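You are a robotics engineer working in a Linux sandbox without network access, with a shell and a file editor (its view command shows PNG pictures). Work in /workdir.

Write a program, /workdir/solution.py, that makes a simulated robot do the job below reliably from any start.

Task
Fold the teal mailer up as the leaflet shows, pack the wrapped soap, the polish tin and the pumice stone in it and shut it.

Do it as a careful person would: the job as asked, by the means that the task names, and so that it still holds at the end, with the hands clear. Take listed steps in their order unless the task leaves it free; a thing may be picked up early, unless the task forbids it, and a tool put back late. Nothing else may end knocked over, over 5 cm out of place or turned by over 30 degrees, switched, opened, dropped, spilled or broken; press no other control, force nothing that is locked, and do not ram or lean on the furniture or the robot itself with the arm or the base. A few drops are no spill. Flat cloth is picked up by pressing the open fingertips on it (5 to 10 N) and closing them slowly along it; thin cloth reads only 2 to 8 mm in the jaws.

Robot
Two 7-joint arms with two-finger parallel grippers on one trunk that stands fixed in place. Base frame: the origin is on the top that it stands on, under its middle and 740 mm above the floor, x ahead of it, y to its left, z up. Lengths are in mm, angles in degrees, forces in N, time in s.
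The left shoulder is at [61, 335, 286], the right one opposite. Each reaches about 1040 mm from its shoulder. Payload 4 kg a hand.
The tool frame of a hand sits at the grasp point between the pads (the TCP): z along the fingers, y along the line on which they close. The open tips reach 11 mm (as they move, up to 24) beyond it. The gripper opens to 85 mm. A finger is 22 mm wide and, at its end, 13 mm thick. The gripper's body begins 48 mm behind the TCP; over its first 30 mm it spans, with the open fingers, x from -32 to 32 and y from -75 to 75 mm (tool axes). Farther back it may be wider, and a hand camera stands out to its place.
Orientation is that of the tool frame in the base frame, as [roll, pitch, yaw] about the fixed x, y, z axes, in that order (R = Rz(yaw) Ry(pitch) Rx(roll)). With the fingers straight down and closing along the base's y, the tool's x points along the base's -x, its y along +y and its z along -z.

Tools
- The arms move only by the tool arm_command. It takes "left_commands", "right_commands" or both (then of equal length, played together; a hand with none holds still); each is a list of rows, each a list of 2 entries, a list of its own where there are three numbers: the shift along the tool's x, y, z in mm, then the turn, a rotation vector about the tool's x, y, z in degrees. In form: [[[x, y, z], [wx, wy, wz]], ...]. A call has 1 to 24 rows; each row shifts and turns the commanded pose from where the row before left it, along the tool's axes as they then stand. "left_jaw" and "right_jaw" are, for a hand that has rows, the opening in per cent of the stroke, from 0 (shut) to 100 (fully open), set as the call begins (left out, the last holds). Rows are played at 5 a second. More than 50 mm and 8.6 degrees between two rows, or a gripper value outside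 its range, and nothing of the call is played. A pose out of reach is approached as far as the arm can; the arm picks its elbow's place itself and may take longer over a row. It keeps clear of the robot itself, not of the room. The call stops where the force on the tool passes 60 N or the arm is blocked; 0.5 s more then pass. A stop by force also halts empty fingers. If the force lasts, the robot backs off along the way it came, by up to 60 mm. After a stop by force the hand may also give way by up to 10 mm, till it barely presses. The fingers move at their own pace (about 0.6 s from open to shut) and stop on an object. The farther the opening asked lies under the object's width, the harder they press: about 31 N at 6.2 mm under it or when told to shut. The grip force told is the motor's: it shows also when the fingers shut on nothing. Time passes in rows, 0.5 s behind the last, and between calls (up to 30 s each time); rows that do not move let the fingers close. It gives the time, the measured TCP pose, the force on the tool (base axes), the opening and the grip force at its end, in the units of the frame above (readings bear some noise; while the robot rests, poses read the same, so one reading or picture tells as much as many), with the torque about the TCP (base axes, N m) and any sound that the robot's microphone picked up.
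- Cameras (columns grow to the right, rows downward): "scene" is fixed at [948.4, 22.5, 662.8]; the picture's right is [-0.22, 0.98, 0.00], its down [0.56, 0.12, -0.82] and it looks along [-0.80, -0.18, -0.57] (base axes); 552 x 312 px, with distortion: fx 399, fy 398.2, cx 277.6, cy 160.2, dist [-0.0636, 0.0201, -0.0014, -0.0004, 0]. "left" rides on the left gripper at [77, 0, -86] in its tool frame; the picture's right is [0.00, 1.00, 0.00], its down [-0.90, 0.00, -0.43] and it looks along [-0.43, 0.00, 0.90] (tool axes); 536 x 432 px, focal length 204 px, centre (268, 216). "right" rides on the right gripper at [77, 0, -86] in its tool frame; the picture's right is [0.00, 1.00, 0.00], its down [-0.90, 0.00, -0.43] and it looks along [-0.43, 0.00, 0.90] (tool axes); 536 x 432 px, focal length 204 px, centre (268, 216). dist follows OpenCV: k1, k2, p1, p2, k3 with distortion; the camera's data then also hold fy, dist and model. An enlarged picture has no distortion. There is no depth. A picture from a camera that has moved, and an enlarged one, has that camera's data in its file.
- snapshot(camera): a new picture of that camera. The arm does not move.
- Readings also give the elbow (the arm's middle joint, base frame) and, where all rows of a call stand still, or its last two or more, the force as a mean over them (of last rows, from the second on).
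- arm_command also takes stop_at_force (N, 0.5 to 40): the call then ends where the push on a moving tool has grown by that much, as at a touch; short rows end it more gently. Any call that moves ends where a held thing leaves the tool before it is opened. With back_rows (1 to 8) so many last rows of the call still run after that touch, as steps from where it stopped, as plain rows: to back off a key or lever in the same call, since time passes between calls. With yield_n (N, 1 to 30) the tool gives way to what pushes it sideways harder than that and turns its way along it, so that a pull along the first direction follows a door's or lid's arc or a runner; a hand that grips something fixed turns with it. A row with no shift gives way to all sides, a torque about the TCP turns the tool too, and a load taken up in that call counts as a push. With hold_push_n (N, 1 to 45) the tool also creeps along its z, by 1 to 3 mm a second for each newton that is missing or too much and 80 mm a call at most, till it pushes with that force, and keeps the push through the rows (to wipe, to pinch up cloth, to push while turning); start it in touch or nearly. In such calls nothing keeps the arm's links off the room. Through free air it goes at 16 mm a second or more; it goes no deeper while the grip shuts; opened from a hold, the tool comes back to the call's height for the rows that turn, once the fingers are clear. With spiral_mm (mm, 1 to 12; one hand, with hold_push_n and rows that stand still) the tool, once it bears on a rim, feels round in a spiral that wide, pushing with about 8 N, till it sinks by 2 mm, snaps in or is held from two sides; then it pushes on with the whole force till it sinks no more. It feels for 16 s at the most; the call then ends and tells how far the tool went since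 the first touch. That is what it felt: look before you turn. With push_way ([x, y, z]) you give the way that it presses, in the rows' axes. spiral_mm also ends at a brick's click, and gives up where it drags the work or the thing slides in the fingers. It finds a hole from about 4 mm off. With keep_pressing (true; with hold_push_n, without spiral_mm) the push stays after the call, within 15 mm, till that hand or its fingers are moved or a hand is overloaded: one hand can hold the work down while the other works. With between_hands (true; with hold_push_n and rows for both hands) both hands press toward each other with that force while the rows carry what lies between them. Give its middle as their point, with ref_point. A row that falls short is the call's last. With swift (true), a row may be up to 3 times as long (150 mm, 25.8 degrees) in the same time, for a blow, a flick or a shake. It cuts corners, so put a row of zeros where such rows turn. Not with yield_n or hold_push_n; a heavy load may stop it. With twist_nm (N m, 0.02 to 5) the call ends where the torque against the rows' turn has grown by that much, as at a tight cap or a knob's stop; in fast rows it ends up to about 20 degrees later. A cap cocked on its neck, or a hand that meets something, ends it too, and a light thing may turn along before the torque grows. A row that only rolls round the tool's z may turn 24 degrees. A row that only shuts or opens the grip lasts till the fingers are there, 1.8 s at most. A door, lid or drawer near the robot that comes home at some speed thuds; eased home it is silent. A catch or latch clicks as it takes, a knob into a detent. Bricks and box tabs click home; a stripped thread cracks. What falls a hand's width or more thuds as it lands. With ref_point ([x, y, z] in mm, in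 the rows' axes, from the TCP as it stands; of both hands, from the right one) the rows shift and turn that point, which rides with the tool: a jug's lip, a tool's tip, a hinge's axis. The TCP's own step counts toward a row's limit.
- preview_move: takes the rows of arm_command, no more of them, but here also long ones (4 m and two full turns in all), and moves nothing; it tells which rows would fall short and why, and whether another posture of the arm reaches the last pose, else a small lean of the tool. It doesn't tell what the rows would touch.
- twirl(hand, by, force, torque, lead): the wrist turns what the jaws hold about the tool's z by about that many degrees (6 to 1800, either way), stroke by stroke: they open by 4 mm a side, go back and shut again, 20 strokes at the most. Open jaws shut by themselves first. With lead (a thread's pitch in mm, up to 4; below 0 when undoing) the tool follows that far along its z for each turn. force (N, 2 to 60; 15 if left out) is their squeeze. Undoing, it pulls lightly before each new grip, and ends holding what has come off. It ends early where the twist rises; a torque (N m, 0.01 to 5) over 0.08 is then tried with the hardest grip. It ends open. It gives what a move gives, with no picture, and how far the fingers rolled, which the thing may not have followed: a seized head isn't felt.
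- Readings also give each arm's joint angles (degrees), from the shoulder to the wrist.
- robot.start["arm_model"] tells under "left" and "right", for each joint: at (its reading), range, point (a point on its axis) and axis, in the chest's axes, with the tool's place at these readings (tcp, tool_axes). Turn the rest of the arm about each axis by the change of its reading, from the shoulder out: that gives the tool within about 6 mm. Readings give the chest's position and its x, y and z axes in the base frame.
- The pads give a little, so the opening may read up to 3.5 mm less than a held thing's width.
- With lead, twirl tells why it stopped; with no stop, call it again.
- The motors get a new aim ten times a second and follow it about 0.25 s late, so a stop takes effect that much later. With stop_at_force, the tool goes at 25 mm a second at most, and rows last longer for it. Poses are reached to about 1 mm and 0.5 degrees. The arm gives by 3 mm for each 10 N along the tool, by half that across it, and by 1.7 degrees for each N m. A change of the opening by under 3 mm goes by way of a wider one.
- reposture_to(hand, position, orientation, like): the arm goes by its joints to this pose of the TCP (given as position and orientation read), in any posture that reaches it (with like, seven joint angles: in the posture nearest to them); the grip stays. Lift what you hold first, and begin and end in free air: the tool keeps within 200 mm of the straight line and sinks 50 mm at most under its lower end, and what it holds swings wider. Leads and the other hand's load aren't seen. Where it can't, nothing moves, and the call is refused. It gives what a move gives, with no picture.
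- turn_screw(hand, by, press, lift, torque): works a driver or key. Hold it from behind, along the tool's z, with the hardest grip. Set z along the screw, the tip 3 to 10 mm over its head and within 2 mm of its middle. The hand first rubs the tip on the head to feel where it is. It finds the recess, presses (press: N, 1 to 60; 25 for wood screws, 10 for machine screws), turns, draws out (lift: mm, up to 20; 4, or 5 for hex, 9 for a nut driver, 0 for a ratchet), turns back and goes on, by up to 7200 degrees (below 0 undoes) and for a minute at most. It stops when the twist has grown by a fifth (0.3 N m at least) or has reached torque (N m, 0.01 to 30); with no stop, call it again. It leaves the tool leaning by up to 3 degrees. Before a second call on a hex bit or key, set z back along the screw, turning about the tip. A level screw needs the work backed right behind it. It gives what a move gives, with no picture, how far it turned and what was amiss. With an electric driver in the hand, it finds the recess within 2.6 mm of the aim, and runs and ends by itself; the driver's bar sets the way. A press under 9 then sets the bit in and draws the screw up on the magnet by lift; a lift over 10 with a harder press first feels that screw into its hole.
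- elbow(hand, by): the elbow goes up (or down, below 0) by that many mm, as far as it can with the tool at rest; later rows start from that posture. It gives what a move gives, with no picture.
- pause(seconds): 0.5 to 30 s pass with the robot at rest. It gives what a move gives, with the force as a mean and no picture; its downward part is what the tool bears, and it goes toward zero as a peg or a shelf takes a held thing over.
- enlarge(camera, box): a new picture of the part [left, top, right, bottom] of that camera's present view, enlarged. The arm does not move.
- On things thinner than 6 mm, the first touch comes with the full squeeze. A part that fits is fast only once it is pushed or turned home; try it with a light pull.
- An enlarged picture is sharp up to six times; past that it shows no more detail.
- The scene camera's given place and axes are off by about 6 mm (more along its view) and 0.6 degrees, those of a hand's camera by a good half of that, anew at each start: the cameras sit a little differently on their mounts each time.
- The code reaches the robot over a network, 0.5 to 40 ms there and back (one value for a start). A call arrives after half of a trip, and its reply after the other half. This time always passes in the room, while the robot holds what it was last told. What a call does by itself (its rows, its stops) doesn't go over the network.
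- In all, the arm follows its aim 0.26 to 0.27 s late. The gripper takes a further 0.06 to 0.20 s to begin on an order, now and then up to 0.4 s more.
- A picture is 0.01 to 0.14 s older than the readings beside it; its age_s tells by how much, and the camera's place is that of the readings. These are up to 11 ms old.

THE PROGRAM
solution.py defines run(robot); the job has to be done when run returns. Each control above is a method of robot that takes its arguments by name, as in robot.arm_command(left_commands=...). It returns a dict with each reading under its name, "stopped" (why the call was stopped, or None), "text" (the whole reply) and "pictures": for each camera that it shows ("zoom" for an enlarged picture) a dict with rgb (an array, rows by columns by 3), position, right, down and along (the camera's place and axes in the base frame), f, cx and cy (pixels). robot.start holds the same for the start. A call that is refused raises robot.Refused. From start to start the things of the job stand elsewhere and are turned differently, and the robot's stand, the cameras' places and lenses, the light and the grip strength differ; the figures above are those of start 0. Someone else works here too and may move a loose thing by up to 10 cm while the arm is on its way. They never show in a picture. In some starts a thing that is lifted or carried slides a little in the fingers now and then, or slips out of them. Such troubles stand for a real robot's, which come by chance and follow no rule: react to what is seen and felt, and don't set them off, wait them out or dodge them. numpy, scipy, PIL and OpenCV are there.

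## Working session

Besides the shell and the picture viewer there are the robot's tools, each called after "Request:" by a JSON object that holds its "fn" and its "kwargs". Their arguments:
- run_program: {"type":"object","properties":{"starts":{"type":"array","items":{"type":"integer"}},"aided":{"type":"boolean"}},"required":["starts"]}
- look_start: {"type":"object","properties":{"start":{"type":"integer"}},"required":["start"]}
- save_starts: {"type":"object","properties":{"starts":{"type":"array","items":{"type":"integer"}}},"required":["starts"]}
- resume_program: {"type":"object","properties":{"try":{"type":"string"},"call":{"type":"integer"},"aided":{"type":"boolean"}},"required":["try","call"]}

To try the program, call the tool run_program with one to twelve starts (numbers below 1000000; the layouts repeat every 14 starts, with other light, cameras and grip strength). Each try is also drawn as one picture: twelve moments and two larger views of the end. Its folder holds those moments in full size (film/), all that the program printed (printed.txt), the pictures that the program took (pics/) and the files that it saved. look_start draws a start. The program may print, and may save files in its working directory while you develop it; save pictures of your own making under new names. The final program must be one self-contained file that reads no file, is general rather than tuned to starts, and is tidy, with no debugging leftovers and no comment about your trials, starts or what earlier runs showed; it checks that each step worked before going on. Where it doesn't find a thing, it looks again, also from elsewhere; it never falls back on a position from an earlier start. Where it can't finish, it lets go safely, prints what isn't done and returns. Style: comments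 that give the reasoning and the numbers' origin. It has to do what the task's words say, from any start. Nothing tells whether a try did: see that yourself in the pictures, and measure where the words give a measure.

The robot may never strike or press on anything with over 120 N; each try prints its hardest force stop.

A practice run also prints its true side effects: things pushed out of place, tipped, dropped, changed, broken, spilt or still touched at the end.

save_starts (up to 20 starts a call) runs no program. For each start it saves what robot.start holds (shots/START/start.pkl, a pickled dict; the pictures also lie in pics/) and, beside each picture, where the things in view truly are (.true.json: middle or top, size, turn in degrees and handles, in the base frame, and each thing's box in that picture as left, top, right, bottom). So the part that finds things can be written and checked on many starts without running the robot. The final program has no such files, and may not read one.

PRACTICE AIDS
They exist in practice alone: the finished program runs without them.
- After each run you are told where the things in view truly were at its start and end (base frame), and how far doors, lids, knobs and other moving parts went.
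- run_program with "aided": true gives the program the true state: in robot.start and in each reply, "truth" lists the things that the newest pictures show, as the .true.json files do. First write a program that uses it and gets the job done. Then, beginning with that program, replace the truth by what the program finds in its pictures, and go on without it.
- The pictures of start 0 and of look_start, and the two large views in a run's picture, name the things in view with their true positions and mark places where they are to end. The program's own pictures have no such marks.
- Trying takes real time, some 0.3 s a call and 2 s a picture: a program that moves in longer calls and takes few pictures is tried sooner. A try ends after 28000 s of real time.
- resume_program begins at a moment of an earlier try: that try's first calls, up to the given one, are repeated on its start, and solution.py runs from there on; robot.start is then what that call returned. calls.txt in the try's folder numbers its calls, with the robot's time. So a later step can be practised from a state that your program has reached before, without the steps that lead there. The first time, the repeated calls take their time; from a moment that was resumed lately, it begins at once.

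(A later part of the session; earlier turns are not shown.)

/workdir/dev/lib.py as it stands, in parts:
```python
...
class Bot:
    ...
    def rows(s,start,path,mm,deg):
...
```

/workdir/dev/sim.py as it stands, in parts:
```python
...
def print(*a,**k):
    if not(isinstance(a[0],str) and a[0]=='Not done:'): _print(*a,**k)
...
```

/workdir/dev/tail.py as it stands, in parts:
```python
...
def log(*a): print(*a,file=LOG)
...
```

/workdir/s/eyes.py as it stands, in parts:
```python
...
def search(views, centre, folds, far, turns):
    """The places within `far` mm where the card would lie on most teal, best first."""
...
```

```bash
cd /workdir; python3 - <<'E'
import re,glob,numpy as np
for f in sorted(glob.glob('runs/08[127]_start*/log.txt')):
    on=False; rows=[]; step=''
    for l in open(f):
        if l.startswith('==='):
            step=l.split(' call')[0][7:]
            on = on or 'pack the' in l
        m=re.search(r'look#\d+ \[.*?\] dM=\[(-?\d+), (-?\d+)\].* bw=(-?\d+)/(-?\d+)',l)
        if on and m and 'shut' not in step: rows.append([int(x) for x in m.groups()])
    if rows:
        r=np.array(rows); print(f[5:16],'dv',r[:,1].min(),r[:,1].max(),'du',r[:,0].min(),r[:,0].max(),'bw est',r[:,2].min(),r[:,2].max(),'true',r[:,3].min(),r[:,3].max())
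E
W=150 ./lg 087_start82 21 23 | grep -v "elbow\|swing" | tail -32
```

```text
081_start45 dv -8 0 du -2 1 bw est 86 92 true 83 85
081_start46 dv -3 1 du -2 2 bw est 86 89 true 83 88
081_start49 dv -6 0 du -2 1 bw est 83 88 true 84 86
081_start50 dv -5 0 du -2 2 bw est 84 91 true 83 89
082_start44 dv -8 2 du -1 2 bw est 85 90 true 84 86
082_start48 dv -7 1 du -1 1 bw est 85 92 true 83 89
082_start55 dv -9 3 du -1 3 bw est 84 91 true 83 86
087_start70 dv -7 0 du -2 3 bw est 84 89 true 83 84
087_start71 dv -8 -2 du -1 -1 bw est 87 88 true 84 84
087_start77 dv -9 0 du -1 1 bw est 87 91 true 83 86
087_start79 dv -6 1 du 0 1 bw est 83 90 true 83 84
087_start81 dv -5 -1 du -1 0 bw est 86 89 true 84 84
087_start82 dv -11 2 du -2 2 bw est 81 89 true 83 84
=== 21 shut the lid call 793 t 996 cpu 67
 plan 0.47 at [220.8 -41.1 149.5] stay left [u=0 cam=180 sid=0] hold [s=-1 for=0] 0.1s
 look#799 [217.2 -45.6 149.6] [-1,-6],-0.6 share 0.00 bw=99/91 l=115/91 rlw=104/96 llw=101/97 tf=65/88 0.1s
800 1005s take R[-107,-2,79] F[0,0,0] w0.3 [-1,-6],-0.6 
801 1006s take R[-107,-2,64] F[0,1,0] w0.3 [-1,-6],-0.6 
802 1007s bear R[-108,-3,62] F[0,1,15] w0.3 [-1,-6],-0.6 
803 1008s bear R[-109,-3,61] F[-1,1,22] w0.3 [-1,-6],-0.6 
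804 1008s bear R[-109,-3,61] F[-2,1,27] w0.3 [-1,-6],-0.6 
805 1009s bear R[-109,-3,61] F[-1,2,29] w0.3 [-1,-6],-0.6 
 look#810 [217.7 -41.8 149.7] [-2,-2],-0.7 share 0.00 bw=95/91 l=114/91 rlw=104/96 llw=101/97 tf=65/88 0.2s
811 1013s ease L[-1,-30,76] F[-1,1,1] w62.4 (rF[-2,3,29]) [-2,-2],-0.7 
812 1015s ease L[0,-38,64] F[0,0,0] w62.4 (rF[0,1,28]) [-2,-2],-0.7 
813 1015s bear L[-1,-38,62] F[0,0,0] w62.4 (rF[-1,1,28]) [-2,-2],-0.7 
814 1016s bear L[-1,-38,61] F[-1,0,0] w62.4 (rF[-2,1,29]) [-2,-2],-0.7 
815 1017s bear L[-1,-38,60] F[2,0,8] w62.7 (rF[-2,2,29]) [-2,-2],-0.7 
816 1018s shut L[0,-39,87] F[0,-1,-1] w62.5 (rF[-2,2,29]) [-2,-2],-0.7 
817 1021s shut L[0,-88,46] F[1,0,0] w0.0 (rF[-2,1,29]) [-2,-2],-0.7 
818 1022s shut L[-1,-73,47] F[0,-3,0] w0.0 (rF[-1,2,29]) [-2,-2],-0.7 fw=89 
819 1025s shut L[0,-86,140] F[0,0,1] w0.0 (rF[-2,1,29]) [-2,-2],-0.7 
820 1026s let_go R[-109,2,93] F[0,-1,-1] w0.3 [-2,-2],-0.7 
 look#822 [215.5 -47.6 149.4] [-1,-8],-0.4 share 0.00 bw=100/91 l=95/91 rlw=104/96 llw=101/97 tf=83/88 0.1s
```

```bash
cd /workdir; W=170 ./lg 087_start82 20 | grep -v "elbow\|swing" | sed 's/(rF[^)]*)//' | cut -c1-150 | head -40 | grep -v " bear "; sed -n 103,150p s/eyes.py
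```

```text
=== 20 shut the lid call 702 t 904 cpu 62
 plan 0.66 at [219.2 -47.8 150. ] stay left [u=0 cam=180 sid=15] hold [s=-1 for=0] 0.3s
705 909s let_go L[32,-64,28] F[0,0,0] w44.0 [2,-7],-1.0 
706 910s let_go L[47,-65,86] F[0,-1,-1] w44.0 [2,-7],-1.0 
 look#722 [220.4 -40.3 148.4] [-1,0],0.6 share 0.00 bw=83/83 l=-13/-22 rlw=104/96 llw=99/97 tf=53/55 0.3s
723 929s take R[-108,1,80] F[0,0,0] w0.3 [-1,0],0.6 
724 930s take R[-108,1,65] F[0,1,0] w0.3 [-1,0],0.6 
 look#734 [221.3 -39.2 149.1] [-1,2],-0.1 share 0.00 bw=79/83 l=-16/-22 rlw=104/96 llw=101/97 tf=53/55 0.1s
735 944s ease L[1,49,178] F[0,-1,2] w50.0  [-1,2],-0.1 tf=79 l=13 
736 949s ease L[0,-15,83] F[0,-4,3] w50.2  [-1,2],-0.1 tf=110 l=73 
737 951s ease L[1,-37,71] F[2,1,2] w63.0  [-1,2],-0.1 tf=94 l=83 fw=83 rwt=77 
743 955s shut L[1,-39,91] F[1,-1,0] w62.4  [-1,2],-0.1 
744 958s shut L[1,-89,47] F[0,0,0] w0.0  [-1,2],-0.1 
745 960s shut L[0,-74,48] F[-1,-3,1] w0.0  [-1,2],-0.1 
746 962s shut L[1,-88,142] F[-1,0,0] w0.0  [-1,2],-0.1 low=90 bw=91 
747 963s let_go R[-109,3,95] F[0,1,0] w0.3 [-1,2],-0.1 
 look#749 [221.3 -39.2 149.1] [-1,2],-0.1 share 0.00 bw=79/91 l=-16/91 rlw=104/96 llw=101/97 tf=53/88 0.3s
FAILED the mailer is not to be made out
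750 964s withdraw L[1,-88,142] F[0,0,0] w0.0 [-1,2],-0.1 
751 967s withdraw R[-122,3,154] F[1,1,0] w0.3 [-1,2],-0.1 
 look#793 [220.8 -41.1 149.5] [0,0],-0.5 share 0.00 bw=93/91 l=114/91 rlw=104/96 llw=101/97 tf=65/88 3.1s
    points, chart = card(folds)[::11], Chart(centre, far, 12)
    found = []
    for yaw in turns:
        spots = points @ rot(Z, yaw).T + lifted(chart.xy.reshape(-1, 1, 2), 0)
        score = sum(sample(view.vote, view.project(spots)).mean(1) for view in views)
        found.append((score.max(), Frame(*chart.xy.reshape(-1, 2)[score.argmax()], yaw)))
    return [M for _, M in sorted(found, key=lambda f: -f[0])]


def fit(views, M, folds, doubt, loose=None, mounts=()):
    """Draws the model's outline onto the outline in the pictures.

    `doubt` (mm) and `loose` (degrees for each fold) say how far it may be off; `mounts` are cameras
    to calibrate, each with its tolerances. Gives place, folds and the share of the outline that fits."""
    loose = loose or {}
    first = np.concatenate([[*M.c[:2], M.yaw], [folds.get(name, 0) for name in loose], *[m for m, _ in mounts]])
    sigma = np.concatenate([[doubt, doubt, doubt / 2], list(loose.values()), *[s for _, s in mounts]])

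    def take(x):
        for i, (mount, _) in enumerate(mounts):
            mount[:] = x[3 + len(loose) + 6 * i:][:6]
        return Frame(*x[:3]), {**folds, **dict(zip(loose, x[3:]))}

    def misses(rim, matches):
        return np.concatenate([((view.project(rim[i, face]) - found) * out).sum(1) * pixel
                               for view, (i, face, out, pixel, found) in zip(views, matches)])

    x = first.copy()
    for reach in np.geomspace(max(3 * doubt, 1.5 * max([0, *loose.values()]), 6), 3, 7):
        rim, corners = shape_of(*take(x))
        matches = [view.edges(rim, corners, reach) for view in views]
        miss = misses(rim, matches)
        slopes = np.column_stack([misses(shape_of(*take(x + 0.05 * d))[0], matches) - miss for d in np.eye(len(x))]) / 0.05
        good = np.isfinite(miss)
        # Neighbouring rim points err together, so that each counts like one of 3 mm or 2 pixels.
        noise = np.hypot(3, 2 * np.concatenate([m[3] for m in matches]))[good]
        step = np.zeros(len(x))
        for _ in range(5):
            weight = 1 / noise ** 2 / (1 + ((miss[good] + slopes[good] @ step) / (reach / 2.5)) ** 2)
            weighted = slopes[good].T * weight
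            step = np.linalg.solve(weighted @ slopes[good] + np.diag(sigma ** -2),
                                   (first - x) / sigma ** 2 - weighted @ miss[good])
        x += step
    return *take(x), float((abs(miss[good]) < 2.5).sum() / (len(miss) + 10))


def mismatch(views, M, folds):
    """The area (cm2, the mean of the views) where model and teal differ."""
```

```bash
cd /workdir && wc -l s/*.py && cat b && cat mk && ls runs | tail -5
```

```text
   264 s/eyes.py
   280 s/geo.py
   443 s/handle.py
   354 s/plan.py
   227 s/rig.py
   577 s/steps.py
   119 s/watch.py
  2264 total
#!/bin/bash
# b [RESUME_DIR STEP [STOP]] : dev build
cd /workdir
if [ -n "$2" ] && [ "$1" != "-" ]; then d=$(ls -d runs/$1_start* | head -1); [ -d "runs/$1" ] && d=runs/$1; echo "RESUME=('$d',$2); STOP=${3:-99}" > /tmp/cfg.py; python3 -c "
import pickle;print('$d call',pickle.load(open('$d/state%02d.pkl'%$2,'rb'))[0])"; else echo "STOP=${2:-99}" > /tmp/cfg.py; fi
./mk s/geo.py s/rig.py s/eyes.py s/plan.py s/watch.py s/handle.py s/steps.py dev/dbg.py /tmp/cfg.py dev/tail.py
#!/bin/bash
cat "$@" > solution.py && python3 -m py_compile solution.py && echo built
087_start77
087_start79
087_start81
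087_start82
088_start81
```

```bash
cd /workdir && cat s/steps.py
```

```text
# ---------------------------------------------------------------- the steps
def arc(angle, radius):
    """Outward and up from a crease to a point on the outer face of a panel that is folded by that angle."""
    return radius * cs(angle) + 1.5 * sn(angle), 1.5 + radius * sn(angle) - 1.5 * cs(angle)


def on_tuck(u, slope, fold, radius, behind=0):
    """A point of the tuck flap, when the lid stands so many degrees up from lying back."""
    v, z, _ = 109 * heading(slope) + radius * heading(slope + fold) + behind * heading(slope + fold - 90)
    return np.array([u, 63.4 + v, 62 + z])


def hooking(frame, edge):
    """Frames that bring a pad down behind a flap with its upper edge at `edge`, and draw it to where `frame` pinches it."""
    (p, R), width, folds = frame
    end = p + R[:, 2] * tip_z(width)
    start = np.array([end[0], max(end[1], edge[1]) + 14, min(end[2], edge[2] - 18)])
    return [(pad_at(point, R, 60, V), 60, state) for point, state in ((start + 55 * Z, {}), (start, {}), (end, folds))]


def lid_at(slope):
    return {"back": 84, "lid": slope - 84}


class Job(Handler):
    """The leaflet's steps. Each one starts from the folds that were last seen, so that it can be tried again."""

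    def measure(self, hand, name, angles):
        """Measures a fold, whose likeliest angles come first."""
        self.look(hand, states=[{name: angle} for angle in angles])

    def pinch_flap(self, hand, frame):
        self.follow(hand, [frame] * 2, 8, jaws={hand: 0})
        if not 1.3 < self.rig.width(hand) < 8:
            raise Failed("the flap is not between the fingers")

    def bite(self, hand, outside, edge, inward, force):
        """Presses a pad against the edge of a flat panel, and lifts it by friction along the frames `edge`.

        The pad bears on the bench meanwhile: from 1 mm higher it would ride up onto the card."""
        def pressed(frame):  # It is the wrist that gives way, by a degree for 6 mm. The hand is turned to make up for it.
            p, R = frame[0]
            return (p + inward * off + Z * up, rot(np.cross(inward, Z), off / 6) @ R), *frame[1:]

        rig = self.rig
        self.follow(hand, [outside] * 4, 6)
        overhangs = self.depth(self.M.out(outside[0][0] - 27 * inward)) < -5
        up, off = -3 if overhangs else rig.bear(hand, 8)[2], 0
        for _ in range(8):
            self.follow(hand, [pressed(edge[0])] * 3, 2.5)
            felt = rig.force(hand)
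            missing = force + felt @ self.M.R @ inward
            if missing < 1.5:
                break
            off += min(4, 0.6 * missing)
            up += np.clip((felt[2] - 6) / 5, -0.8, 1)
        self.follow(hand, [pressed(frame) for frame in edge[1:]], 2.2)

    def fold_front(self, last):
        """A pad lifts the wall's edge by friction, gets under it and takes it round to the angle `last`.

        The first lift needs the holding hand in line with the pad, or the blank turns away. For the second it stands aside."""
        first, lifting = self.folds.get("front", 0), last < 90

        def pad(c, angle, radius=None):
            out, up = arc(angle, radius or np.interp(angle, (0, 60, 120), (50 if lifting else 55, 46, 45)))
            lean = np.interp(angle, (20, min(last, 100)), (7, c.forward))  # 7 degrees keep the other finger off the card
            up += 11 * abs(sn(c.side)) - np.interp(angle, (0, 10), (1, 0))
            return pad_at((c.u, -56.5 - out, up), tool(c.camera, lean, c.side), 48, -V), 48, {"front": angle}

        def over(c):
            angles = 8, 15, 30, 45, 60, 75, 90, 110, 130, 145, 160
            return [pad(c, angle) for angle in angles if min(first - 15, 45) <= angle <= last]

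        def frames(c):
            outside = pad(c, 0 if lifting else first - 12, 66)
            return [moved(outside, 25 * Z), outside] + over(c)

        works = options(frames, lambda c: abs(c.side) / (20 if lifting else 40) + c.forward / 100,
                        u=(-70, -40, 40, 70), camera=(0, 180), side=(0, -15, 15), forward=(7, 25))
        holds = presses(u=(-70, -45, -20, 20, 45, 70), v=[29 if lifting else 25], camera=(-90, -45, -135, 0, 180, 90),
                        forward=(0, -15 if lifting else 25), side=(0, -15, 15, -30, 30))
        hand, c = self.prepare(works, holds, 46 if lifting else 44, give=0, spacing=50 if lifting else 160)
        self.follow(hand, frames(c)[:2], 6)
        if lifting:  # The crease yields with 3.6 N at the edge, which takes a bite of 13 N. At 23 N the blank creeps away.
            self.bite(hand, pad(c, 0, 66), [pad(c, angle, 54) for angle in (0, 10, 20, 30, 38)], V, 18 + len(self.tried) % 3)
            self.follow(hand, [pad(c, 30, 62), pad(c, 6, 64)], 8)
        self.follow(hand, over(c), 5)
        self.rig.call("pause", seconds=3 if lifting else 9)  # the crease creeps for about 10 s
        back = [pad(c, angle) for angle in np.linspace(last, last / 2 - 5, 4)] + [pad(c, last / 2 - 5, 66)] * lifting
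        self.follow(hand, back + [moved(back[-1], 50 * Z)], 12)
        self.let_go(other(hand))
        if not lifting:  # the ears have met the end strips and are bent back
            self.folds.update({("front ear", s): -22 for s in (1, -1)})
        self.measure(hand, "front", (28, 0) if lifting else range(87, 10, -12))

    def raise_back(self):
        """The back wall has no free edge. So it is held flat, and the floor is tipped up by the front wall."""
        def tipped(c, angle):
            (p, R), hinge, turn = astride(c)[-1][0], np.array([c.u, -56.5, 1.5]), rot(U, -angle / 4)
            p = hinge + 113 * (V - cs(angle) * V + sn(angle) * Z) + turn @ (p - hinge)
            return (p, turn @ R), 3, {"floor": angle, "back": angle, "front": 90 - 0.75 * angle}

        def frames(c):
            risen = [(*astride(c)[-1][:2], {"back": angle}) for angle in (8, 16, 28, 42)]
            return astride(c) + [tipped(c, angle) for angle in range(16, 81, 16)] + risen

        holds = presses(130, u=(-80, -50, 50, 80), v=[88], camera=range(-135, 181, 45),
                        forward=(-8, -16), side=(0, -20, 20, -40, 40))
        hand, c = self.prepare(pinches(frames=frames), holds, 30, overhang=45, shared=8)
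        self.follow(hand, frames(c)[3:8], 12)
        self.rig.call("pause", seconds=9)  # with the wall under 33 degrees, the blank would rock over onto it
        self.rig.shift(other(hand), 22 * Z, mm=8)
        self.follow(hand, [tipped(c, 60), tipped(c, 45)], 12)
        self.rig.shift(other(hand), 110 * Z)
        self.grips[other(hand)] = None
        self.follow(hand, [tipped(c, angle) for angle in (30, 15, 0)], 12)
        self.folds["front"] = 90
        self.measure(other(hand), "back", (39, 46, 32, 24, 16, 8, 0))

    def fold_back(self):
        """A finger hooks behind a wing of the lid and stands it up. Then the hand pinches it and lays the wall over."""
        first = self.folds["back"] + self.folds.get("lid", 0) * 0.6

        def hook(c, angle, behind=0):
            out, up = arc(angle, 156)
            point = c.s * 116, 56.5 + out + behind, up - np.interp(angle, (30, 90), (22, 34))
            return pad_at(point, tool(c.camera, 0, c.s * c.side), 60, V), 60, {"back": angle}

        def held(c, angle):
            point = c.s * 116, 56.5 + 61 * cs(angle), 61 * sn(angle) + 62
            return tips_at(point, tool(c.camera, 0, c.s * c.side), 3), 3, {"back": angle, "lid": 90 - angle}

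        def raising(c):
            behind = hook(c, first - 2, 18)
            return [moved(behind, 50 * Z), behind] + [hook(c, angle) for angle in np.linspace(first, 80, 4)]

        def frames(c):
            above = *moved(held(c, 90), 80 * Z)[:2], {"back": 84, "lid": -27}
            return raising(c) + [held(c, angle) for angle in (90, 105, 120, 136, 152)] + [above]

        works = options(frames, lambda c: c.side / 100, s=(1, -1), camera=(0, 180), side=(0, 15, 30))
        hand, c = self.prepare(works, pinches(), 0, give=10, overhang=20, shared=9)
        self.follow(hand, raising(c), 12)
        self.pinch_flap(hand, held(c, 84))
        self.follow(hand, [held(c, 90)], 4)
        # Bearing on the wall's top keeps the floor down, so that the other hand can make room.
        sunk = self.rig.bear(hand, 20)
        self.follow(hand, [moved(held(c, angle), sunk) for angle in (100, 110, 120)], 4)
        self.let_go(other(hand))
        self.make_way(other(hand), [self.M.pose(held(c, 152)[0])], room=170)
        self.follow(hand, [moved(held(c, angle), sunk) for angle in (130, 140, 152)], 4)
        self.rig.call("pause", seconds=8)
        self.follow(hand, [moved(held(c, angle), sunk) for angle in (138, 122, 109)], 8)
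        self.rig.jaws(hand, 85)
        self.follow(hand, [moved(held(c, 90), 10 * Z), moved(held(c, 85), 90 * Z)], 15)
        self.folds.update({("back ear", s): -16 for s in (1, -1)})
        self.look(hand, states=[{"back": back, "lid": lid} for back in range(84, 0, -8) for lid in range(-28, 60, 11)])

    def fold_ear(self, wall, s):
        """The shut fingers sweep an ear round till it lies against its wall."""
        name, back = (wall + " ear", s), wall == "back"
        first = self.folds[name]

        def pushed(c, angle):
            camera = -np.interp(angle, (10, 100), (c.turn, 90 if back else c.turn))
            R = tool(90 + s * (camera - 90), np.interp(angle, (30, 150), (c.ahead, c.forward)),
                     s * np.interp(angle, (10, 90, 150), (c.side, 0, c.last)))
            at = s * (100 + np.interp(angle, (10, 60, 150), (46 if back else 44, 37, 40))), 71 if back else -79
            tip = touching(name, {**self.folds, **upright, name: angle}, at, R, SHUT)
            return tips_at(tip + Z * max(0, 7 - (tip + SHUT @ R.T)[:, 2].min()), R, 0), 0, {**upright, name: max(angle, first)}

        def frames(c):
            sweep = [pushed(c, angle) for angle in np.linspace(first, 166, 10)]
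            behind = moved(sweep[0], V * (12 if back else -12))
            return [moved(behind, (s * 32, 0, 20)), behind] + sweep

        def cost(c):
            """The fingers widen upward. Unless they turn or lean, they meet the ear so near its crease that the mailer swings."""
            return ((c.turn / 3 + c.side if back else 60 - 4 * c.side) + c.ahead + c.last + abs(c.forward)) / 150

        upright = {} if back else {"front": 90}
        choices = (dict(turn=(0, 45, 90), side=(0, 15, 30), ahead=(15, 30, 40), forward=(10, 25)) if back
                   else dict(turn=(90, -90), side=(0, 15), ahead=[0], forward=(0, -10)))
        works = options(frames, cost, last=(0, 15), **choices)
        works = [o for o in works if not back or o.choice.turn < 90 or o.choice.ahead == 40]  # or the hand fouls the wing
        hand, c = self.prepare(works, pinches(self.sides()))
        self.ease(hand, frames(c), 10)
        self.rig.call("pause", seconds=2)
        self.follow(hand, [moved(pushed(c, angle), up * Z) for angle, up in ((145, 0), (120, 6), (95, 16), (80, 60))], 16, 8)
        self.measure(hand, name, (93, 60, 30, 0))

    def right_back_wall(self, s):
        """Folding its ear lets the back wall sink. A push on the ear's upper edge stands it up again."""
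        def frames(c):
            R = tool(90 - s * (c.turn + 90), c.forward, s * c.side)

            def pushed(wall, above=0):
                Q, t = placed({"back": wall, ("back ear", s): 90})["back ear", s]
                return tips_at(Q @ (s * 142, 103.2, 1.5) + t + (0, -4, above), R, 0), 0, {"back": min(wall, 90)}
            return [pushed(first, 20), pushed(first), pushed(80), pushed(90), pushed(93)]

        first = self.folds["back"] - 3
        works = options(frames, lambda c: (c.turn / 3 + c.side + c.forward) / 100, turn=(0, 45), side=(0, 15), forward=(10, 25))
        hand, c = self.prepare(works, pinches())
        self.follow(hand, frames(c), 4)
        self.rig.call("pause", seconds=8)
        self.rig.shift(hand, 30 * Z, mm=10)
        self.measure(hand, "back", range(84, 60, -5))

    def roll(self, s):
        """An end strip is lifted like the front wall, rolled over the ears, and pressed down till its tabs click home."""
        rig, strip = self.rig, [("outer", s), ("top", s), ("inner", s)]
        outer, top, inner = strip

        def outer_pad(c, crease, angle, radius, folds):
            out, up = arc(angle, radius)
            up += 11 * sn(c.forward) - np.interp(angle, (0, 5), (1, 0))
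            point = s * (crease + out), np.interp(angle, (55, 100), (-28, -20)), up
            return pad_at(point, tool(-90, c.forward, s * 7), 54, s * U), 54, folds

        def curl(c, angle, radius=62):
            return outer_pad(c, 167, angle, radius, {inner: angle})

        def lift(c, angle):
            return outer_pad(c, 103.5, 18 + 1.1 * angle, np.interp(angle, (0, 35), (104, 98)), {outer: angle, top: 45})

        def over(c, angle, fold, radius, lean):
            """The inner finger's back pushes the strip over, far enough from the creases not to dig into the card."""
            share = ramp(fold, 30, 92)
            R = tool(-90, c.forward + (19 - c.forward) * share, s * lean)
            folds = {outer: angle, top: max(0, fold - 25), inner: min(fold, 25)}
            tip = touching(inner, folds, (s * (170.5 + radius), 22 * share), R, FINGER * (1, -s * np.sign(R[0, 1]), 1))
            return pad_at(tip, R, 54, -s * U), 54, folds

        def down(z, width, side=0, forward=44, fold=99):
            """Astride the wall, and leaning so far that the palm comes down on its top before the tips reach the floor."""
            return pad_at((s * 106, 28, z), tool(-90, forward, s * side), width, s * U), width, {outer: 90, top: 81, inner: fold}

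        def lifting(c):
            return [moved(curl(c, 0, 75), 25 * Z), curl(c, 0, 75), curl(c, 40)] + [lift(c, angle) for angle in range(0, 76, 15)]

        def rolling(c):
            if curled:  # It would jam on the ears. The wide fingers take it between them, and the outer one stands it up.
                wide = down(41, 85, 22, 22, 15)
                return [moved(wide, (52 * s, 0, z)) for z in (60, 40, -14)] + [wide]
            pushes = [over(c, *a) for a in ((28, 22, 42, c.side), (50, 28, 38, c.side), (72, 30, 34, c.side), (90, 33, 32, 20),
                                            (90, 55, 32, 25), (90, 75, 33, 25), (90, 92, 35, 25))]
            return [moved(pushes[0], 60 * Z), *pushes, down(41, 54, 22, 22, 15)]

        # The jaws close as the hand goes down. So the inner fingertip keeps 42 mm from the wall's top, and stays on the strip.
        closing = [down(36, 44, 14, 30, 35), down(33, 34, 5, 38, 55), down(32, 24, 0, 41, 70), down(32, 16, fold=85)]

        def check(*states):
            self.look(hand, states=[dict(zip(strip, state)) for state in states])

        flat = bool(self.folds.get(outer, 0) < 22)
        curled = bool(not flat and self.folds[top] + self.folds[inner] > 75)
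        if flat and not self.sides():
            self.right_back_wall(s)
< truncated lines 263-290 >
...          if "click" not in rig.heard:
                rig.bear(hand, force)
        if "click" not in rig.heard:
            rig.bear(hand, 36)
            rig.jaws(hand, 11)
            rig.bear(hand, 46)
        rig.bear(hand, 0)
        rig.jaws(hand, 44)
        self.follow(hand, [down(80, 44)], 20)
        check((90, 81, 99), (52, 37, 70), (51, 52, 45), (70, 65, 70), (39, 12, 12))
        if self.folds[outer] < 80 or not ("click" in rig.heard or stood):
            raise Failed("the side wall's tabs did not catch")
        self.folds.update({outer: 90, top: 81, inner: 99, ("front ear", s): 90, ("back ear", s): 90, "front": 90})
        self.locked |= {*strip, ("front ear", s), ("back ear", s), "front"}

    def lay_in(self, name, s):
        """The goods lie side by side across the floor. The hand can't get near a side wall, so it sets them down farther in."""
        width = THINGS[name][1]

        def frames(c, off=0):
            u = s * (51 - width / 2) if s else 2
            lowered = Frame(u, 5 - off, c.turn).pose(shifted(grasp(c.lean, width), Z * (6 if s else 17))), width + 8, {}
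            return [moved(lowered, (85 if s else 70) * Z), lowered]

        for turn in range(8):
            picks, before = self.best_picks(name), self.M
            works = options(frames, lambda c: np.minimum(picks[c.lean][0], 6) + abs(c.lean[0]) / 50,
                            lean=LEANS[:3], turn=(90, -90))
            with contextlib.suppress(NoWay):
                hand, c = self.prepare(works, give=2, exposed=[name])
                cost = picks[c.lean][0][HANDS.index(hand)]
                # A thing that only a hand with a steep lean can take is first laid down in the open.
                if self.M is not before or cost > 1.5 + turn / 2 and self.set_aside(name, self.M.out(card(self.folds))):
                    continue
                if cost < np.inf and self.pick(name, hand, c.lean):
                    break
        else:
            raise Failed(f"the {name} can't be taken")
        self.approach(hand, [self.M.pose(frame[0]) for frame in frames(c)])
        self.check_load(name)
        self.look(hand)
        above, lowered = frames(c, self.slid(name, self.views[0], c.lean) @ self.M.R @ V)
        self.follow(hand, [above], 20)
        height = self.set_down(name, hand, self.M.pose(lowered[0]), spare=24)
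        self.follow(hand, [above], 20)
        self.inspect(name, hand, self.M.out(lowered[0][0]), height)

    def inspect(self, name, hand, near, height=0):
        self.look(hand)
        if not self.spot(name, self.views[:1], near, 30, height):
            self.seek(name)

    def stowed(self, name):
        """Whether a thing lies in the mailer, clear of where the lid's wings and tuck flap go down."""
        if name not in self.packed:
            return False
        points = self.packed[name].out(lifted(outline(name), 0))
        return abs(points[:, 0]).max() < 87 and points[:, 1].min() > -48

    def push_out(self, name, s):
        """One pad pushes a thing toward its side wall. The hand leans away from it, so the other finger clears the thing."""
        width, lying = THINGS[name][1], self.packed[name]

        def frames(c):
            R = tool(c.camera, c.forward, -25 * s)
            first, last = ((pad_at((s * u, lying.c[1], 11 + 11 * abs(R[2, 0])), R, 58, -s * U), 58, {})
                           for u in (s * lying.c[0] - width / 2 - 4, 79 - width))
            return [moved(first, 85 * Z), first, last]

        hand, c = self.prepare(options(frames, lambda c: abs(c.forward) / 50, camera=(90, -90), forward=(0, 15, -15)), give=2)
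        above, first, last = frames(c)
        self.approach(hand, [self.M.pose(frame[0]) for frame in frames(c)], 58)
        self.look(hand)
        self.follow(hand, [above, moved(first, 20 * Z)], 20)
        self.ease(hand, [first, last], 5)
        self.follow(hand, [moved(last, -15 * s * U), moved(above, 15 * Z)], 15)
        self.inspect(name, hand, self.M.out(s * (79 - width / 2) * U))

    def leaves_room(self, name, s):
        """False while a thing lies square on its own side and is still to be pushed out."""
        (length, width, _), lying = THINGS[name], self.packed.get(name)
        return bool(lying) and not (0 < s * lying.c[0] < 75 - width / 2 and (length == width or abs(cs(lying.yaw)) < 0.3))

    def slope(self):
        return self.folds.get("back", 0) + self.folds.get("lid", 0)

    def fold_wing(self, s):
        """A wing is pinched and turned square to the lid; then one finger lays it against the lid."""
        name, slope = ("wing", s), self.slope()
        Q, t = placed(self.folds)[name]

        def on_lid(u, along, off, slope):
            return np.array([s * u, 62 + along * cs(slope) - off * sn(slope), 62 + along * sn(slope) + off * cs(slope)])

        def turned(c, angle):
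            point = on_lid(92 + 38 * cs(angle), 68, 38 * sn(angle), 90 - c.lean)
            return tips_at(point, tool(90 - s * (90 + angle), -c.lean), 3), 3, {**lid_at(90 - c.lean), name: angle}

        def pushed(u, along, off, slope, lean, angle):
            return pad_at(on_lid(u, along, off + 11, slope), tool(-90, -lean), 40, s * U), 40, {**lid_at(slope), name: angle}

        def pushing(c):
            pushes = [pushed(90, 65, 24, 70, c.lean, 95), pushed(70, 58, 20, 66, 5, 135),
                      pushed(56, 50, 12, 60, 0, 160), pushed(49, 48, 4, 52, 0, 170)]
            return pushes + [moved(pushes[2], by) for by in ((5 * s, -20, 10), (40 * s, -45, 25), (55 * s, -45, 90))]

        def turning(c):
            if flat:
                turns = [turned(c, angle) for angle in np.linspace(c.first, 98, 5)]
                return hooking(turns[0], Q @ (s * 116, 210.5, 0) + t) + turns
            around = pushed(130, 65, 24, slope, c.lean, self.folds[name])
            return [moved(around, 60 * Z), around]

        flat = self.folds.get(name, 0) < 45
        works = options(lambda c: turning(c) + pushing(c), lambda c: (22 - c.lean) / 50 + (c.first - 22) / 100,
                        lean=(8, 15, 22), first=(22, 36))
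        hand, c = self.prepare(works, pinches(self.sides()))
        self.ease(hand, turning(c)[:3], 15)
        if flat:
            self.pinch_flap(hand, turning(c)[3])
            self.ease(hand, turning(c)[4:], 8, 7)
        self.ease(hand, pushing(c)[:4], 7, 5, jaws={hand: 40})
        self.rig.call("pause", seconds=1.5)
        self.follow(hand, pushing(c)[4:], 16)
        self.look(hand, states=[{name: angle, "lid": lid} for angle in range(96, -5, -16) for lid in (-22, -16, -28, -34)])

    def fold_tuck(self):
        """The tuck flap is pinched and turned forward, which lays the lid back."""
        edge = on_tuck(0, self.slope(), self.folds.get("tuck", 0), 54)

        def held(c, slope, fold):
            R = tool(c.camera, slope + fold - 90, c.side)
            return tips_at(on_tuck(c.u, slope, fold, 24 + 11 * abs(sn(c.side))), R, 3), 3, {**lid_at(slope), "tuck": fold}

        def frames(c):
            turning = [held(c, *angles) for angles in ((66, 20), (50, 55), (38, 82), (28, 107), (60, 55))]
            return hooking(turning[0], edge) + turning + [moved(turning[-1], -70 * turning[-1][0][1][:, 2])]

        works = options(frames, lambda c: abs(c.side) / 50 + abs(c.u) / 200, u=(0, -30, 30), camera=(0, 180), side=(0, -15, 15))
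        hand, c = self.prepare(works, pinches(self.sides()))
        self.ease(hand, frames(c)[:3], 15)
        self.pinch_flap(hand, frames(c)[3])
        self.ease(hand, frames(c)[4:7], 8, 5)
        self.rig.call("pause", seconds=2)
        self.follow(hand, frames(c)[7:8], 10, 5)
        self.rig.jaws(hand, 70, 2)
        self.follow(hand, frames(c)[8:], 20)
        self.look(hand, states=[{"tuck": angle, "lid": lid} for angle in range(53, -5, -13) for lid in (-22, -16, -28, -34)])

    def shut(self):
        """A finger swings the lid over by its tuck flap, keeps that bent till it is behind the front wall, and presses home."""
        slope, fold = self.slope(), self.folds["tuck"]

        def rim(c):
            R = tool(90 - 90 * c.s, c.forward, c.s * 25)
            on = tips_at((c.s * 105.5, 0, 65) + 3 * R[:, 0], R, 0), 0, {}
            return [moved(on, 25 * Z), on]

        def swung(c, slope, fold, lean):
            point = on_tuck(c.u, slope, fold, 36, np.interp(slope + fold, (120, 200), (7, 1.5))) + Z * 11 * abs(sn(c.side))
            return pad_at(point, tool(c.camera, lean, c.side), 50, -V), 50, {"back": 88, "lid": slope - 88, "tuck": fold}

        def home(c, slope, lean):
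            point = c.u, 63 + 70 * cs(slope) + 1.5 * sn(slope), 62 + 70 * sn(slope) - 1.5 * cs(slope) + 11 * abs(sn(c.side))
            return pad_at(point, tool(c.camera, lean, c.side), 62, V), 62, {"back": 90, "lid": slope - 90, "tuck": 95}

        def squaring(c):
            """The flap pushes the front wall out as it goes down. A finger, 16.5 mm thick at that height, pushes it back."""
            R, folds = tool(c.camera, 0, c.side), {"back": 90, "lid": 90, "tuck": 88}
            way = (-60, 95), (-90, 90), (-88, 46), (-72, 46), (-88, 46), (-88, 140)
            return [(tips_at((c.u, v, z), R, 0), 0, folds) for v, z in way]

        def frames(c):
            if slope > 150:  # the flap is in already
                return [moved(home(c, slope, 8), 50 * Z)]
            behind = *moved(swung(c, slope, fold, 0), 22 * np.array([0, sn(slope + fold), -cs(slope + fold)]))[:2], {}
            swing = (62, 55, 0), (80, 72, 0), (95, 92, 0), (110, 106, 0), (130, 114, 3), (146, 118, 8), (156, 115, 16)
            return [moved(behind, 45 * Z), behind] + [swung(c, *a) for a in swing if a[0] > slope - 8]

        works = options(lambda c: frames(c) + squaring(c)[2:3], lambda c: abs(c.side) / 50 + abs(c.u) / 200,
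                        u=(0, -30, 30), camera=(0, 180), side=(0, -15, 15))
        holds = options(rim, lambda c: c.forward / 100, lambda c: c, s=(1, -1), forward=(0, 15), thickness=[0])
        hand, c = self.prepare(works, holds, 30)
        self.ease(hand, frames(c), 7)
        self.ease(hand, [home(c, 165, 8), home(c, 173, 4), home(c, 178, 2)], 5, jaws={hand: 62})
        self.rig.bear(hand, 10)
        self.rig.shift(hand, 30 * Z, mm=15)
        self.follow(hand, squaring(c)[:3], 10, jaws={hand: 0})
        self.follow(hand, squaring(c)[3:4], 3, stop_at_force=6)
        self.follow(hand, squaring(c)[4:], 15)
        self.let_go(other(hand))
        outcomes = (96, 83), (80, 95), (92, 58), (65, 60), (40, 55), (10, 55), (-20, 55)
        self.look(hand, states=[{"lid": lid, "tuck": tuck} for lid, tuck in outcomes])

    def stages(self):
        """The steps, each with its name, test and means. Within a stage an earlier step is done again if it comes undone."""
        def step(name, done, do, *arguments):
            return SimpleNamespace(name=name, done=done, do=functools.partial(do, *arguments), tries=0)

        def at(name, least):
            return lambda: self.folds.get(name, 0) >= least

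        def side(s, word):
            return [step(f"fold the {word} front ear", at(("front ear", s), 70), self.fold_ear, "front", s),
                    step(f"fold the {word} back ear", at(("back ear", s), 70), self.fold_ear, "back", s),
                    step(f"roll the {word} side wall", lambda: s in self.sides(), self.roll, s)]

        def packing(name, s):
            return [step(f"pack the {name}", lambda: self.stowed(name), self.lay_in, name, s),
                    step(f"push the {name} aside", lambda: self.leaves_room(name, s), self.push_out, name, s)][:2 if s else 1]

        return [
            [step("find the mailer and the goods", lambda: self.bare is not None, self.survey)],
            [step("lift the front wall", at("front", 17), self.fold_front, 60),
             step("fold the front wall", at("front", 70), self.fold_front, 160)],
            [step("raise the back wall", at("back", 20), self.raise_back),
             step("fold the back wall", at("back", 72), self.fold_back)],
            side(1, "first"),
            side(-1, "second"),
            packing("wrapped soap", 1) + packing("polish tin", -1) + packing("pumice stone", 0),
            [step("fold the first wing", at(("wing", 1), 80), self.fold_wing, 1),
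             step("fold the second wing", at(("wing", -1), 80), self.fold_wing, -1),
             step("fold the tuck flap", at("tuck", 35), self.fold_tuck),
             step("shut the lid", lambda: self.slope() > 172 and self.folds["tuck"] > 70, self.shut)],
        ]

    def withdraw(self, hand):
        """Frees a hand from the card. It may be hooked under a flap, so it goes back the way it came before it rises."""
        rig = self.rig
        if self.grips[hand]:
            return self.let_go(hand)
        back = rig.trail[hand][::-1] * (hand != rig.loaded)
        if hand != rig.loaded and 1 < rig.width(hand) < 30:
            rig.jaws(hand, 44)
        if back and not rig.move({hand: back}, 10, 6, stop_at_force=18):
            rig.jaws(hand, 85)
        if rig.aim[hand][0][2] < 150:
            rig.shift(hand, -60 * unit(rig.aim[hand][1][:, 2] - Z), mm=10, stop_at_force=25)

    def recover(self):
        """After a failure: frees the hands, the holding one last, gets rid of a load, and sees how things stand."""
        for hand in sorted(HANDS, key=lambda hand: bool(self.grips[hand])):
            with contextlib.suppress(Failed):
                self.withdraw(hand)
            self.rig.trail[hand] = []
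        with contextlib.suppress(Failed):
            if self.rig.loaded:
                self.unload()
            if self.M:
                self.reassess()

    def attempt(self, step):
        self.attempted, step.tries = None, step.tries + 1
        try:
            step.do()
            if not step.done():
                raise Failed("it did not hold")
        except Failed as failure:
            print(f"Could not {step.name}: {failure}")
            self.tried.append(self.attempted)
            self.recover()

    def complete(self, stage):
        """Gives each step up to six tries, in another way if there is a good one."""
        self.tried, self.dead_ends = [], []
        while not all(step.done() for step in stage):
            step = next(step for step in stage if not step.done())
            if step.tries == 6:
                return False
            self.attempt(step)
        return True

    def stand_clear(self):
        for hand in HANDS:
            with contextlib.suppress(Failed):
                self.let_go(hand)
                if self.M:
                    self.make_way(hand, [(self.M.out(100 * Z), tool(0))], room=260)


def run(robot):
    job = Job(Rig(robot))
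    stages = job.stages()
    for i, stage in enumerate(stages):
        if not job.complete(stage):
            print("Not done:", ", ".join(step.name for later in stages[i:] for step in later if not step.done()))
            break
    job.stand_clear()
```

```bash
cd /workdir && cat s/watch.py && sed -n 255,295p s/steps.py
```

```text
# ------------------------------------------------------------------ looking
class Watch(Space):
    """Keeps what is known of the mailer and the goods up to date."""

    def __init__(self, rig):
        super().__init__(rig)
        self.mounts, self.tints, self.views = {camera: np.zeros(6) for camera in (*HANDS, "scene")}, {}, []
        self.scene, self.near, self.locked = self.view("scene", rig.robot.start["pictures"]["scene"]), None, set()

    def view(self, camera, picture):
        return View(camera, picture, self.mounts[camera], self.rig.parts(camera))

    def snap(self, camera):
        return self.view(camera, self.rig.robot.snapshot(camera=camera)["pictures"][camera])

    def zoom(self, point, mm):
        """The scene camera's picture of so many mm round a point."""
        shape = np.array(self.scene.teal.shape[::-1])
        half = np.minimum(shape / 2, shape / shape[1] * mm * self.scene.f[0] / max(1, self.scene.depth(point)))
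        middle = np.clip(self.scene.project(point), half, shape - half)
        box = np.concatenate([middle - half, middle + half]).astype(int).tolist()
        return self.view("scene", self.rig.robot.enlarge(camera="scene", box=box)["pictures"]["zoom"])

    def peer(self, hand, target, turn, height):
        """A picture of a point, from as near as the hand gets to that side of it (0 is the far one)."""
        azimuth = bearing(target - self.rig.shoulder[hand]) + turn
        ideal = Frame(*(target + heading(azimuth) * (height - 130) / 2)[:2], azimuth)
        places = ideal.row + table(range(-300, 301, 30), range(-300, 301, 30), (-20, 0, 20))
        costs = ideal.off(places) / 200
        best = Frame(*places[(costs + self.rate(Option([((Z * height, tool(0)), 85, {})]), places)[HANDS.index(hand)]).argmin()])
        self.make_way(other(hand), [best.pose((Z * height, tool(0)))])
        self.go_to_best(hand, places, height, costs)
        return self.snap(hand)

    def round_trip(self, target, height):
        """Pictures of a point from three sides by each hand, and from the scene camera."""
        views = []
        for hand, turn in itertools.product(HANDS, (80, 0, -80)):
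            with contextlib.suppress(Failed):
                views.append(self.peer(hand, target, turn * (1 if hand == "left" else -1), height + abs(turn) * 0.7))
        return views + [self.snap("scene")]

    def survey(self):
        """Finds the blank, calibrates the cameras on it, and charts the bench and the goods."""
        def most_teal():
            teal = ndimage.uniform_filter(blend(self.views, [view.teal for view in self.views], BENCH, 0)[0], 260 // BENCH.step)
            teal[BENCH.xy[..., 0] < 60] = 0  # the leaflet, which is teal too, stands behind the mast
            return lifted(BENCH.xy.reshape(-1, 2)[teal.argmax()] if teal.max() > 0.1 else (300, 0), 0)

        self.views += [self.snap(camera) for camera in self.mounts]
        self.mark("room", 980 - size(BENCH.xy - most_teal()[:2]))  # the bench ends at a wall, a good metre from the blank
        self.rig.unwind()
        self.views += self.round_trip(most_teal(), 205)
        # The cameras' tolerances are the robot's data: along the view they are worse.
        tolerances = np.array([6, 6, 10, 0.6, 0.6, 0.6])
        mounts = [(mount, tolerances * (1 if camera == "scene" else 0.6)) for camera, mount in self.mounts.items()]
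        guess = search(self.views[-7:], most_teal(), {}, 130, range(0, 360, 10))[0]
        M, _, share = fit(self.views[-7:], guess, {}, 12, mounts=mounts)
        if share < 0.7:
            self.views = []
            raise Failed("the flat blank was not found")
        self.M = M
        self.tints = {camera: bench_tint([view for view in self.views if view.camera == camera], M) for camera in self.mounts}
        self.normal, self.edge, self.bare, taken = bench_layout(self.views, self.tints, M)
        # The goods lie within reach of the blank. The leaflets stand in a row, 482 mm from the edge.
        self.near = (size(BENCH.xy - M.c[:2]) < 560) & (self.depth(BENCH.xy) > 15) & (self.depth(BENCH.xy) < 465)
        for name in THINGS:
            looks = [likeness(view, name, self.tints) for view in self.views]
            self.note(name, find(self.views, looks, name, BENCH, self.near)[0])
            its = footprint(name, self.things[name].inv(lifted(BENCH.xy, 0))) < 24
            taken, self.bare = taken & ~its, self.bare | its
        # A neighbour's board reaches to the back of the bench, also where the arms hide it.
        along = ((BENCH.xy @ np.cross(Z, self.normal)[:2] + 1200) / 6).astype(int)
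        taken = ndimage.binary_opening(taken) & (self.depth(BENCH.xy) < 450)
        taken |= (np.bincount(along.ravel(), taken.ravel()) > 20)[along] & (self.depth(BENCH.xy) > 0)
        for name in ("boards", "rods"):
            self.mark(name, ndimage.distance_transform_edt(~taken) * BENCH.step - 2)
        self.mark("leaflets", 482 - self.depth(BENCH.xy))
        self.bare &= ~taken

    def look(self, *hands, states=({},)):
        """Fits the mailer to new pictures. `states` are the folds that it may have by now, the expected ones first."""
        self.views = [self.snap(hand) for hand in hands] + [self.zoom(self.M.out((0, 40, 30)), 250)]
        self.rig.trail.update({hand: [self.rig.aim[hand]] for hand in hands})
        expected = {**self.folds, **states[0]}

        def fitted(M, doubt):
            folds = likeliest(self.views, M, expected, states)
            return fit(self.views, M, folds, doubt, {name: 4 for name in folds if name not in self.locked})

        (M, folds, share), loose = fitted(self.M, 4), not any(self.grips.values())
        if share < 0.65 and loose:  # it may have been moved, by up to 100 mm
            elsewhere = fitted(search(self.views, self.M.c, expected, 132, self.M.yaw + np.arange(-40, 41, 8))[0], 8)
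            M, folds, share = elsewhere if elsewhere[2] > share + 0.1 else (M, folds, share)
        if self.M.off(M.row)[0] > 8:  # the folds were judged from the wrong place
            M, folds, share = fitted(M, 3)
        if share < (0.5 if loose else 0.35):
            raise Failed("the mailer is not to be made out")
        self.M, self.folds = M, folds

    def reassess(self):
        """After a failure the mailer may lie elsewhere, and any flap may stand at any angle. Looks from all round."""
        views, folds, angles = self.round_trip(self.M.out((0, 40, 0)), 260), self.folds, range(-35, 106, 7)
        changes = [[{"back": a, "lid": b} for a in angles[5:] for b in angles],
                   [{"front": a} for a in angles[5:]], [{"tuck": a} for a in angles]]
        for s in (1, -1):
            changes.append([{("outer", s): a, ("top", s): b, ("inner", s): b} for a in angles[5:-2] for b in angles[5:-2:2]])
            changes += [[{(flap, s): a} for a in angles] for flap in ("wing", "back ear", "front ear")]
        guess = search(views, self.M.c, folds, 132, self.M.yaw + np.arange(-40, 41, 8))[0]
        M = min((fit(views, frame, folds, 8)[0] for frame in (self.M, guess)), key=lambda frame: mismatch(views, frame, folds))
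        for count in (2, len(changes)):  # the large panels first
            for states in changes[:count]:
                if not self.locked & set(states[0]):
                    folds = likeliest(views, M, folds, [{}, *states], 1)
            M, folds, share = fit(views, M, folds, 6, {name: 5 for name in folds if name not in self.locked})
        if share > 0.4:
            self.views, self.M, self.folds = views, M, folds

        def check(*states):
            self.look(hand, states=[dict(zip(strip, state)) for state in states])

        flat = bool(self.folds.get(outer, 0) < 22)
        curled = bool(not flat and self.folds[top] + self.folds[inner] > 75)
        if flat and not self.sides():
            self.right_back_wall(s)
        works = options(lambda c: lifting(c) * flat + rolling(c) + closing[:3] + [down(80, 44)],
                        lambda c: (c.forward + 15 - c.side) / 100, forward=(0, 15, 30), side=(0, 15))
        hand, c = self.prepare(works, pinches(self.sides()))
        if flat:
            self.follow(hand, lifting(c)[:2], 6)
            if self.folds.get(inner, 0) + self.folds.get(top, 0) < 12:
                self.bite(hand, curl(c, 0, 75), [curl(c, angle) for angle in range(0, 51, 10)], -s * U, 11)
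                self.follow(hand, [curl(c, 40, 72), curl(c, 6, 72)], 12)
            self.follow(hand, [curl(c, 6, 56), curl(c, 17, 53), curl(c, 30, 51)], 5)
            self.follow(hand, lifting(c)[3:], 7)
            self.follow(hand, [lift(c, 55), lift(c, 35), lift(c, 18)], 15)
            self.follow(hand, [moved(lift(c, 18), 45 * Z), rolling(c)[0]], 25, 8)
            check((39, 12, 12), (20, 12, 12), (3, 12, 12), (0, 0, 0))
            if self.folds[outer] < 22:
                raise Failed("the end strip stayed down")
        rig.heard, stood = "", self.folds[outer] >= 80
        self.follow(hand, rolling(c)[:2], 25, 8)
        self.ease(hand, rolling(c)[2:], 6, 4)
        for frame in [down(41, 54, 22, 22)] * curled + closing:
            self.follow(hand, [frame], 5, 4, jaws={hand: frame[1]})
        self.follow(hand, [down(32, 11)] * 4, 6, jaws={hand: 0})
        rig.jaws(hand, 8)  # a light grip, in which the wall can slide
        if rig.width(hand) > 25:
            raise Failed("the end strip does not roll in")
        self.follow(hand, [down(10, 11)], 4, stop_at_force=16)
        # The tabs go in at 10 to 45 N. The pads' friction takes a part of the push, so that at last they let go.
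        for force in (28, 36, 43, 49):
            if "click" not in rig.heard:
                rig.bear(hand, force)
        if "click" not in rig.heard:
            rig.bear(hand, 36)
            rig.jaws(hand, 11)
            rig.bear(hand, 46)
```

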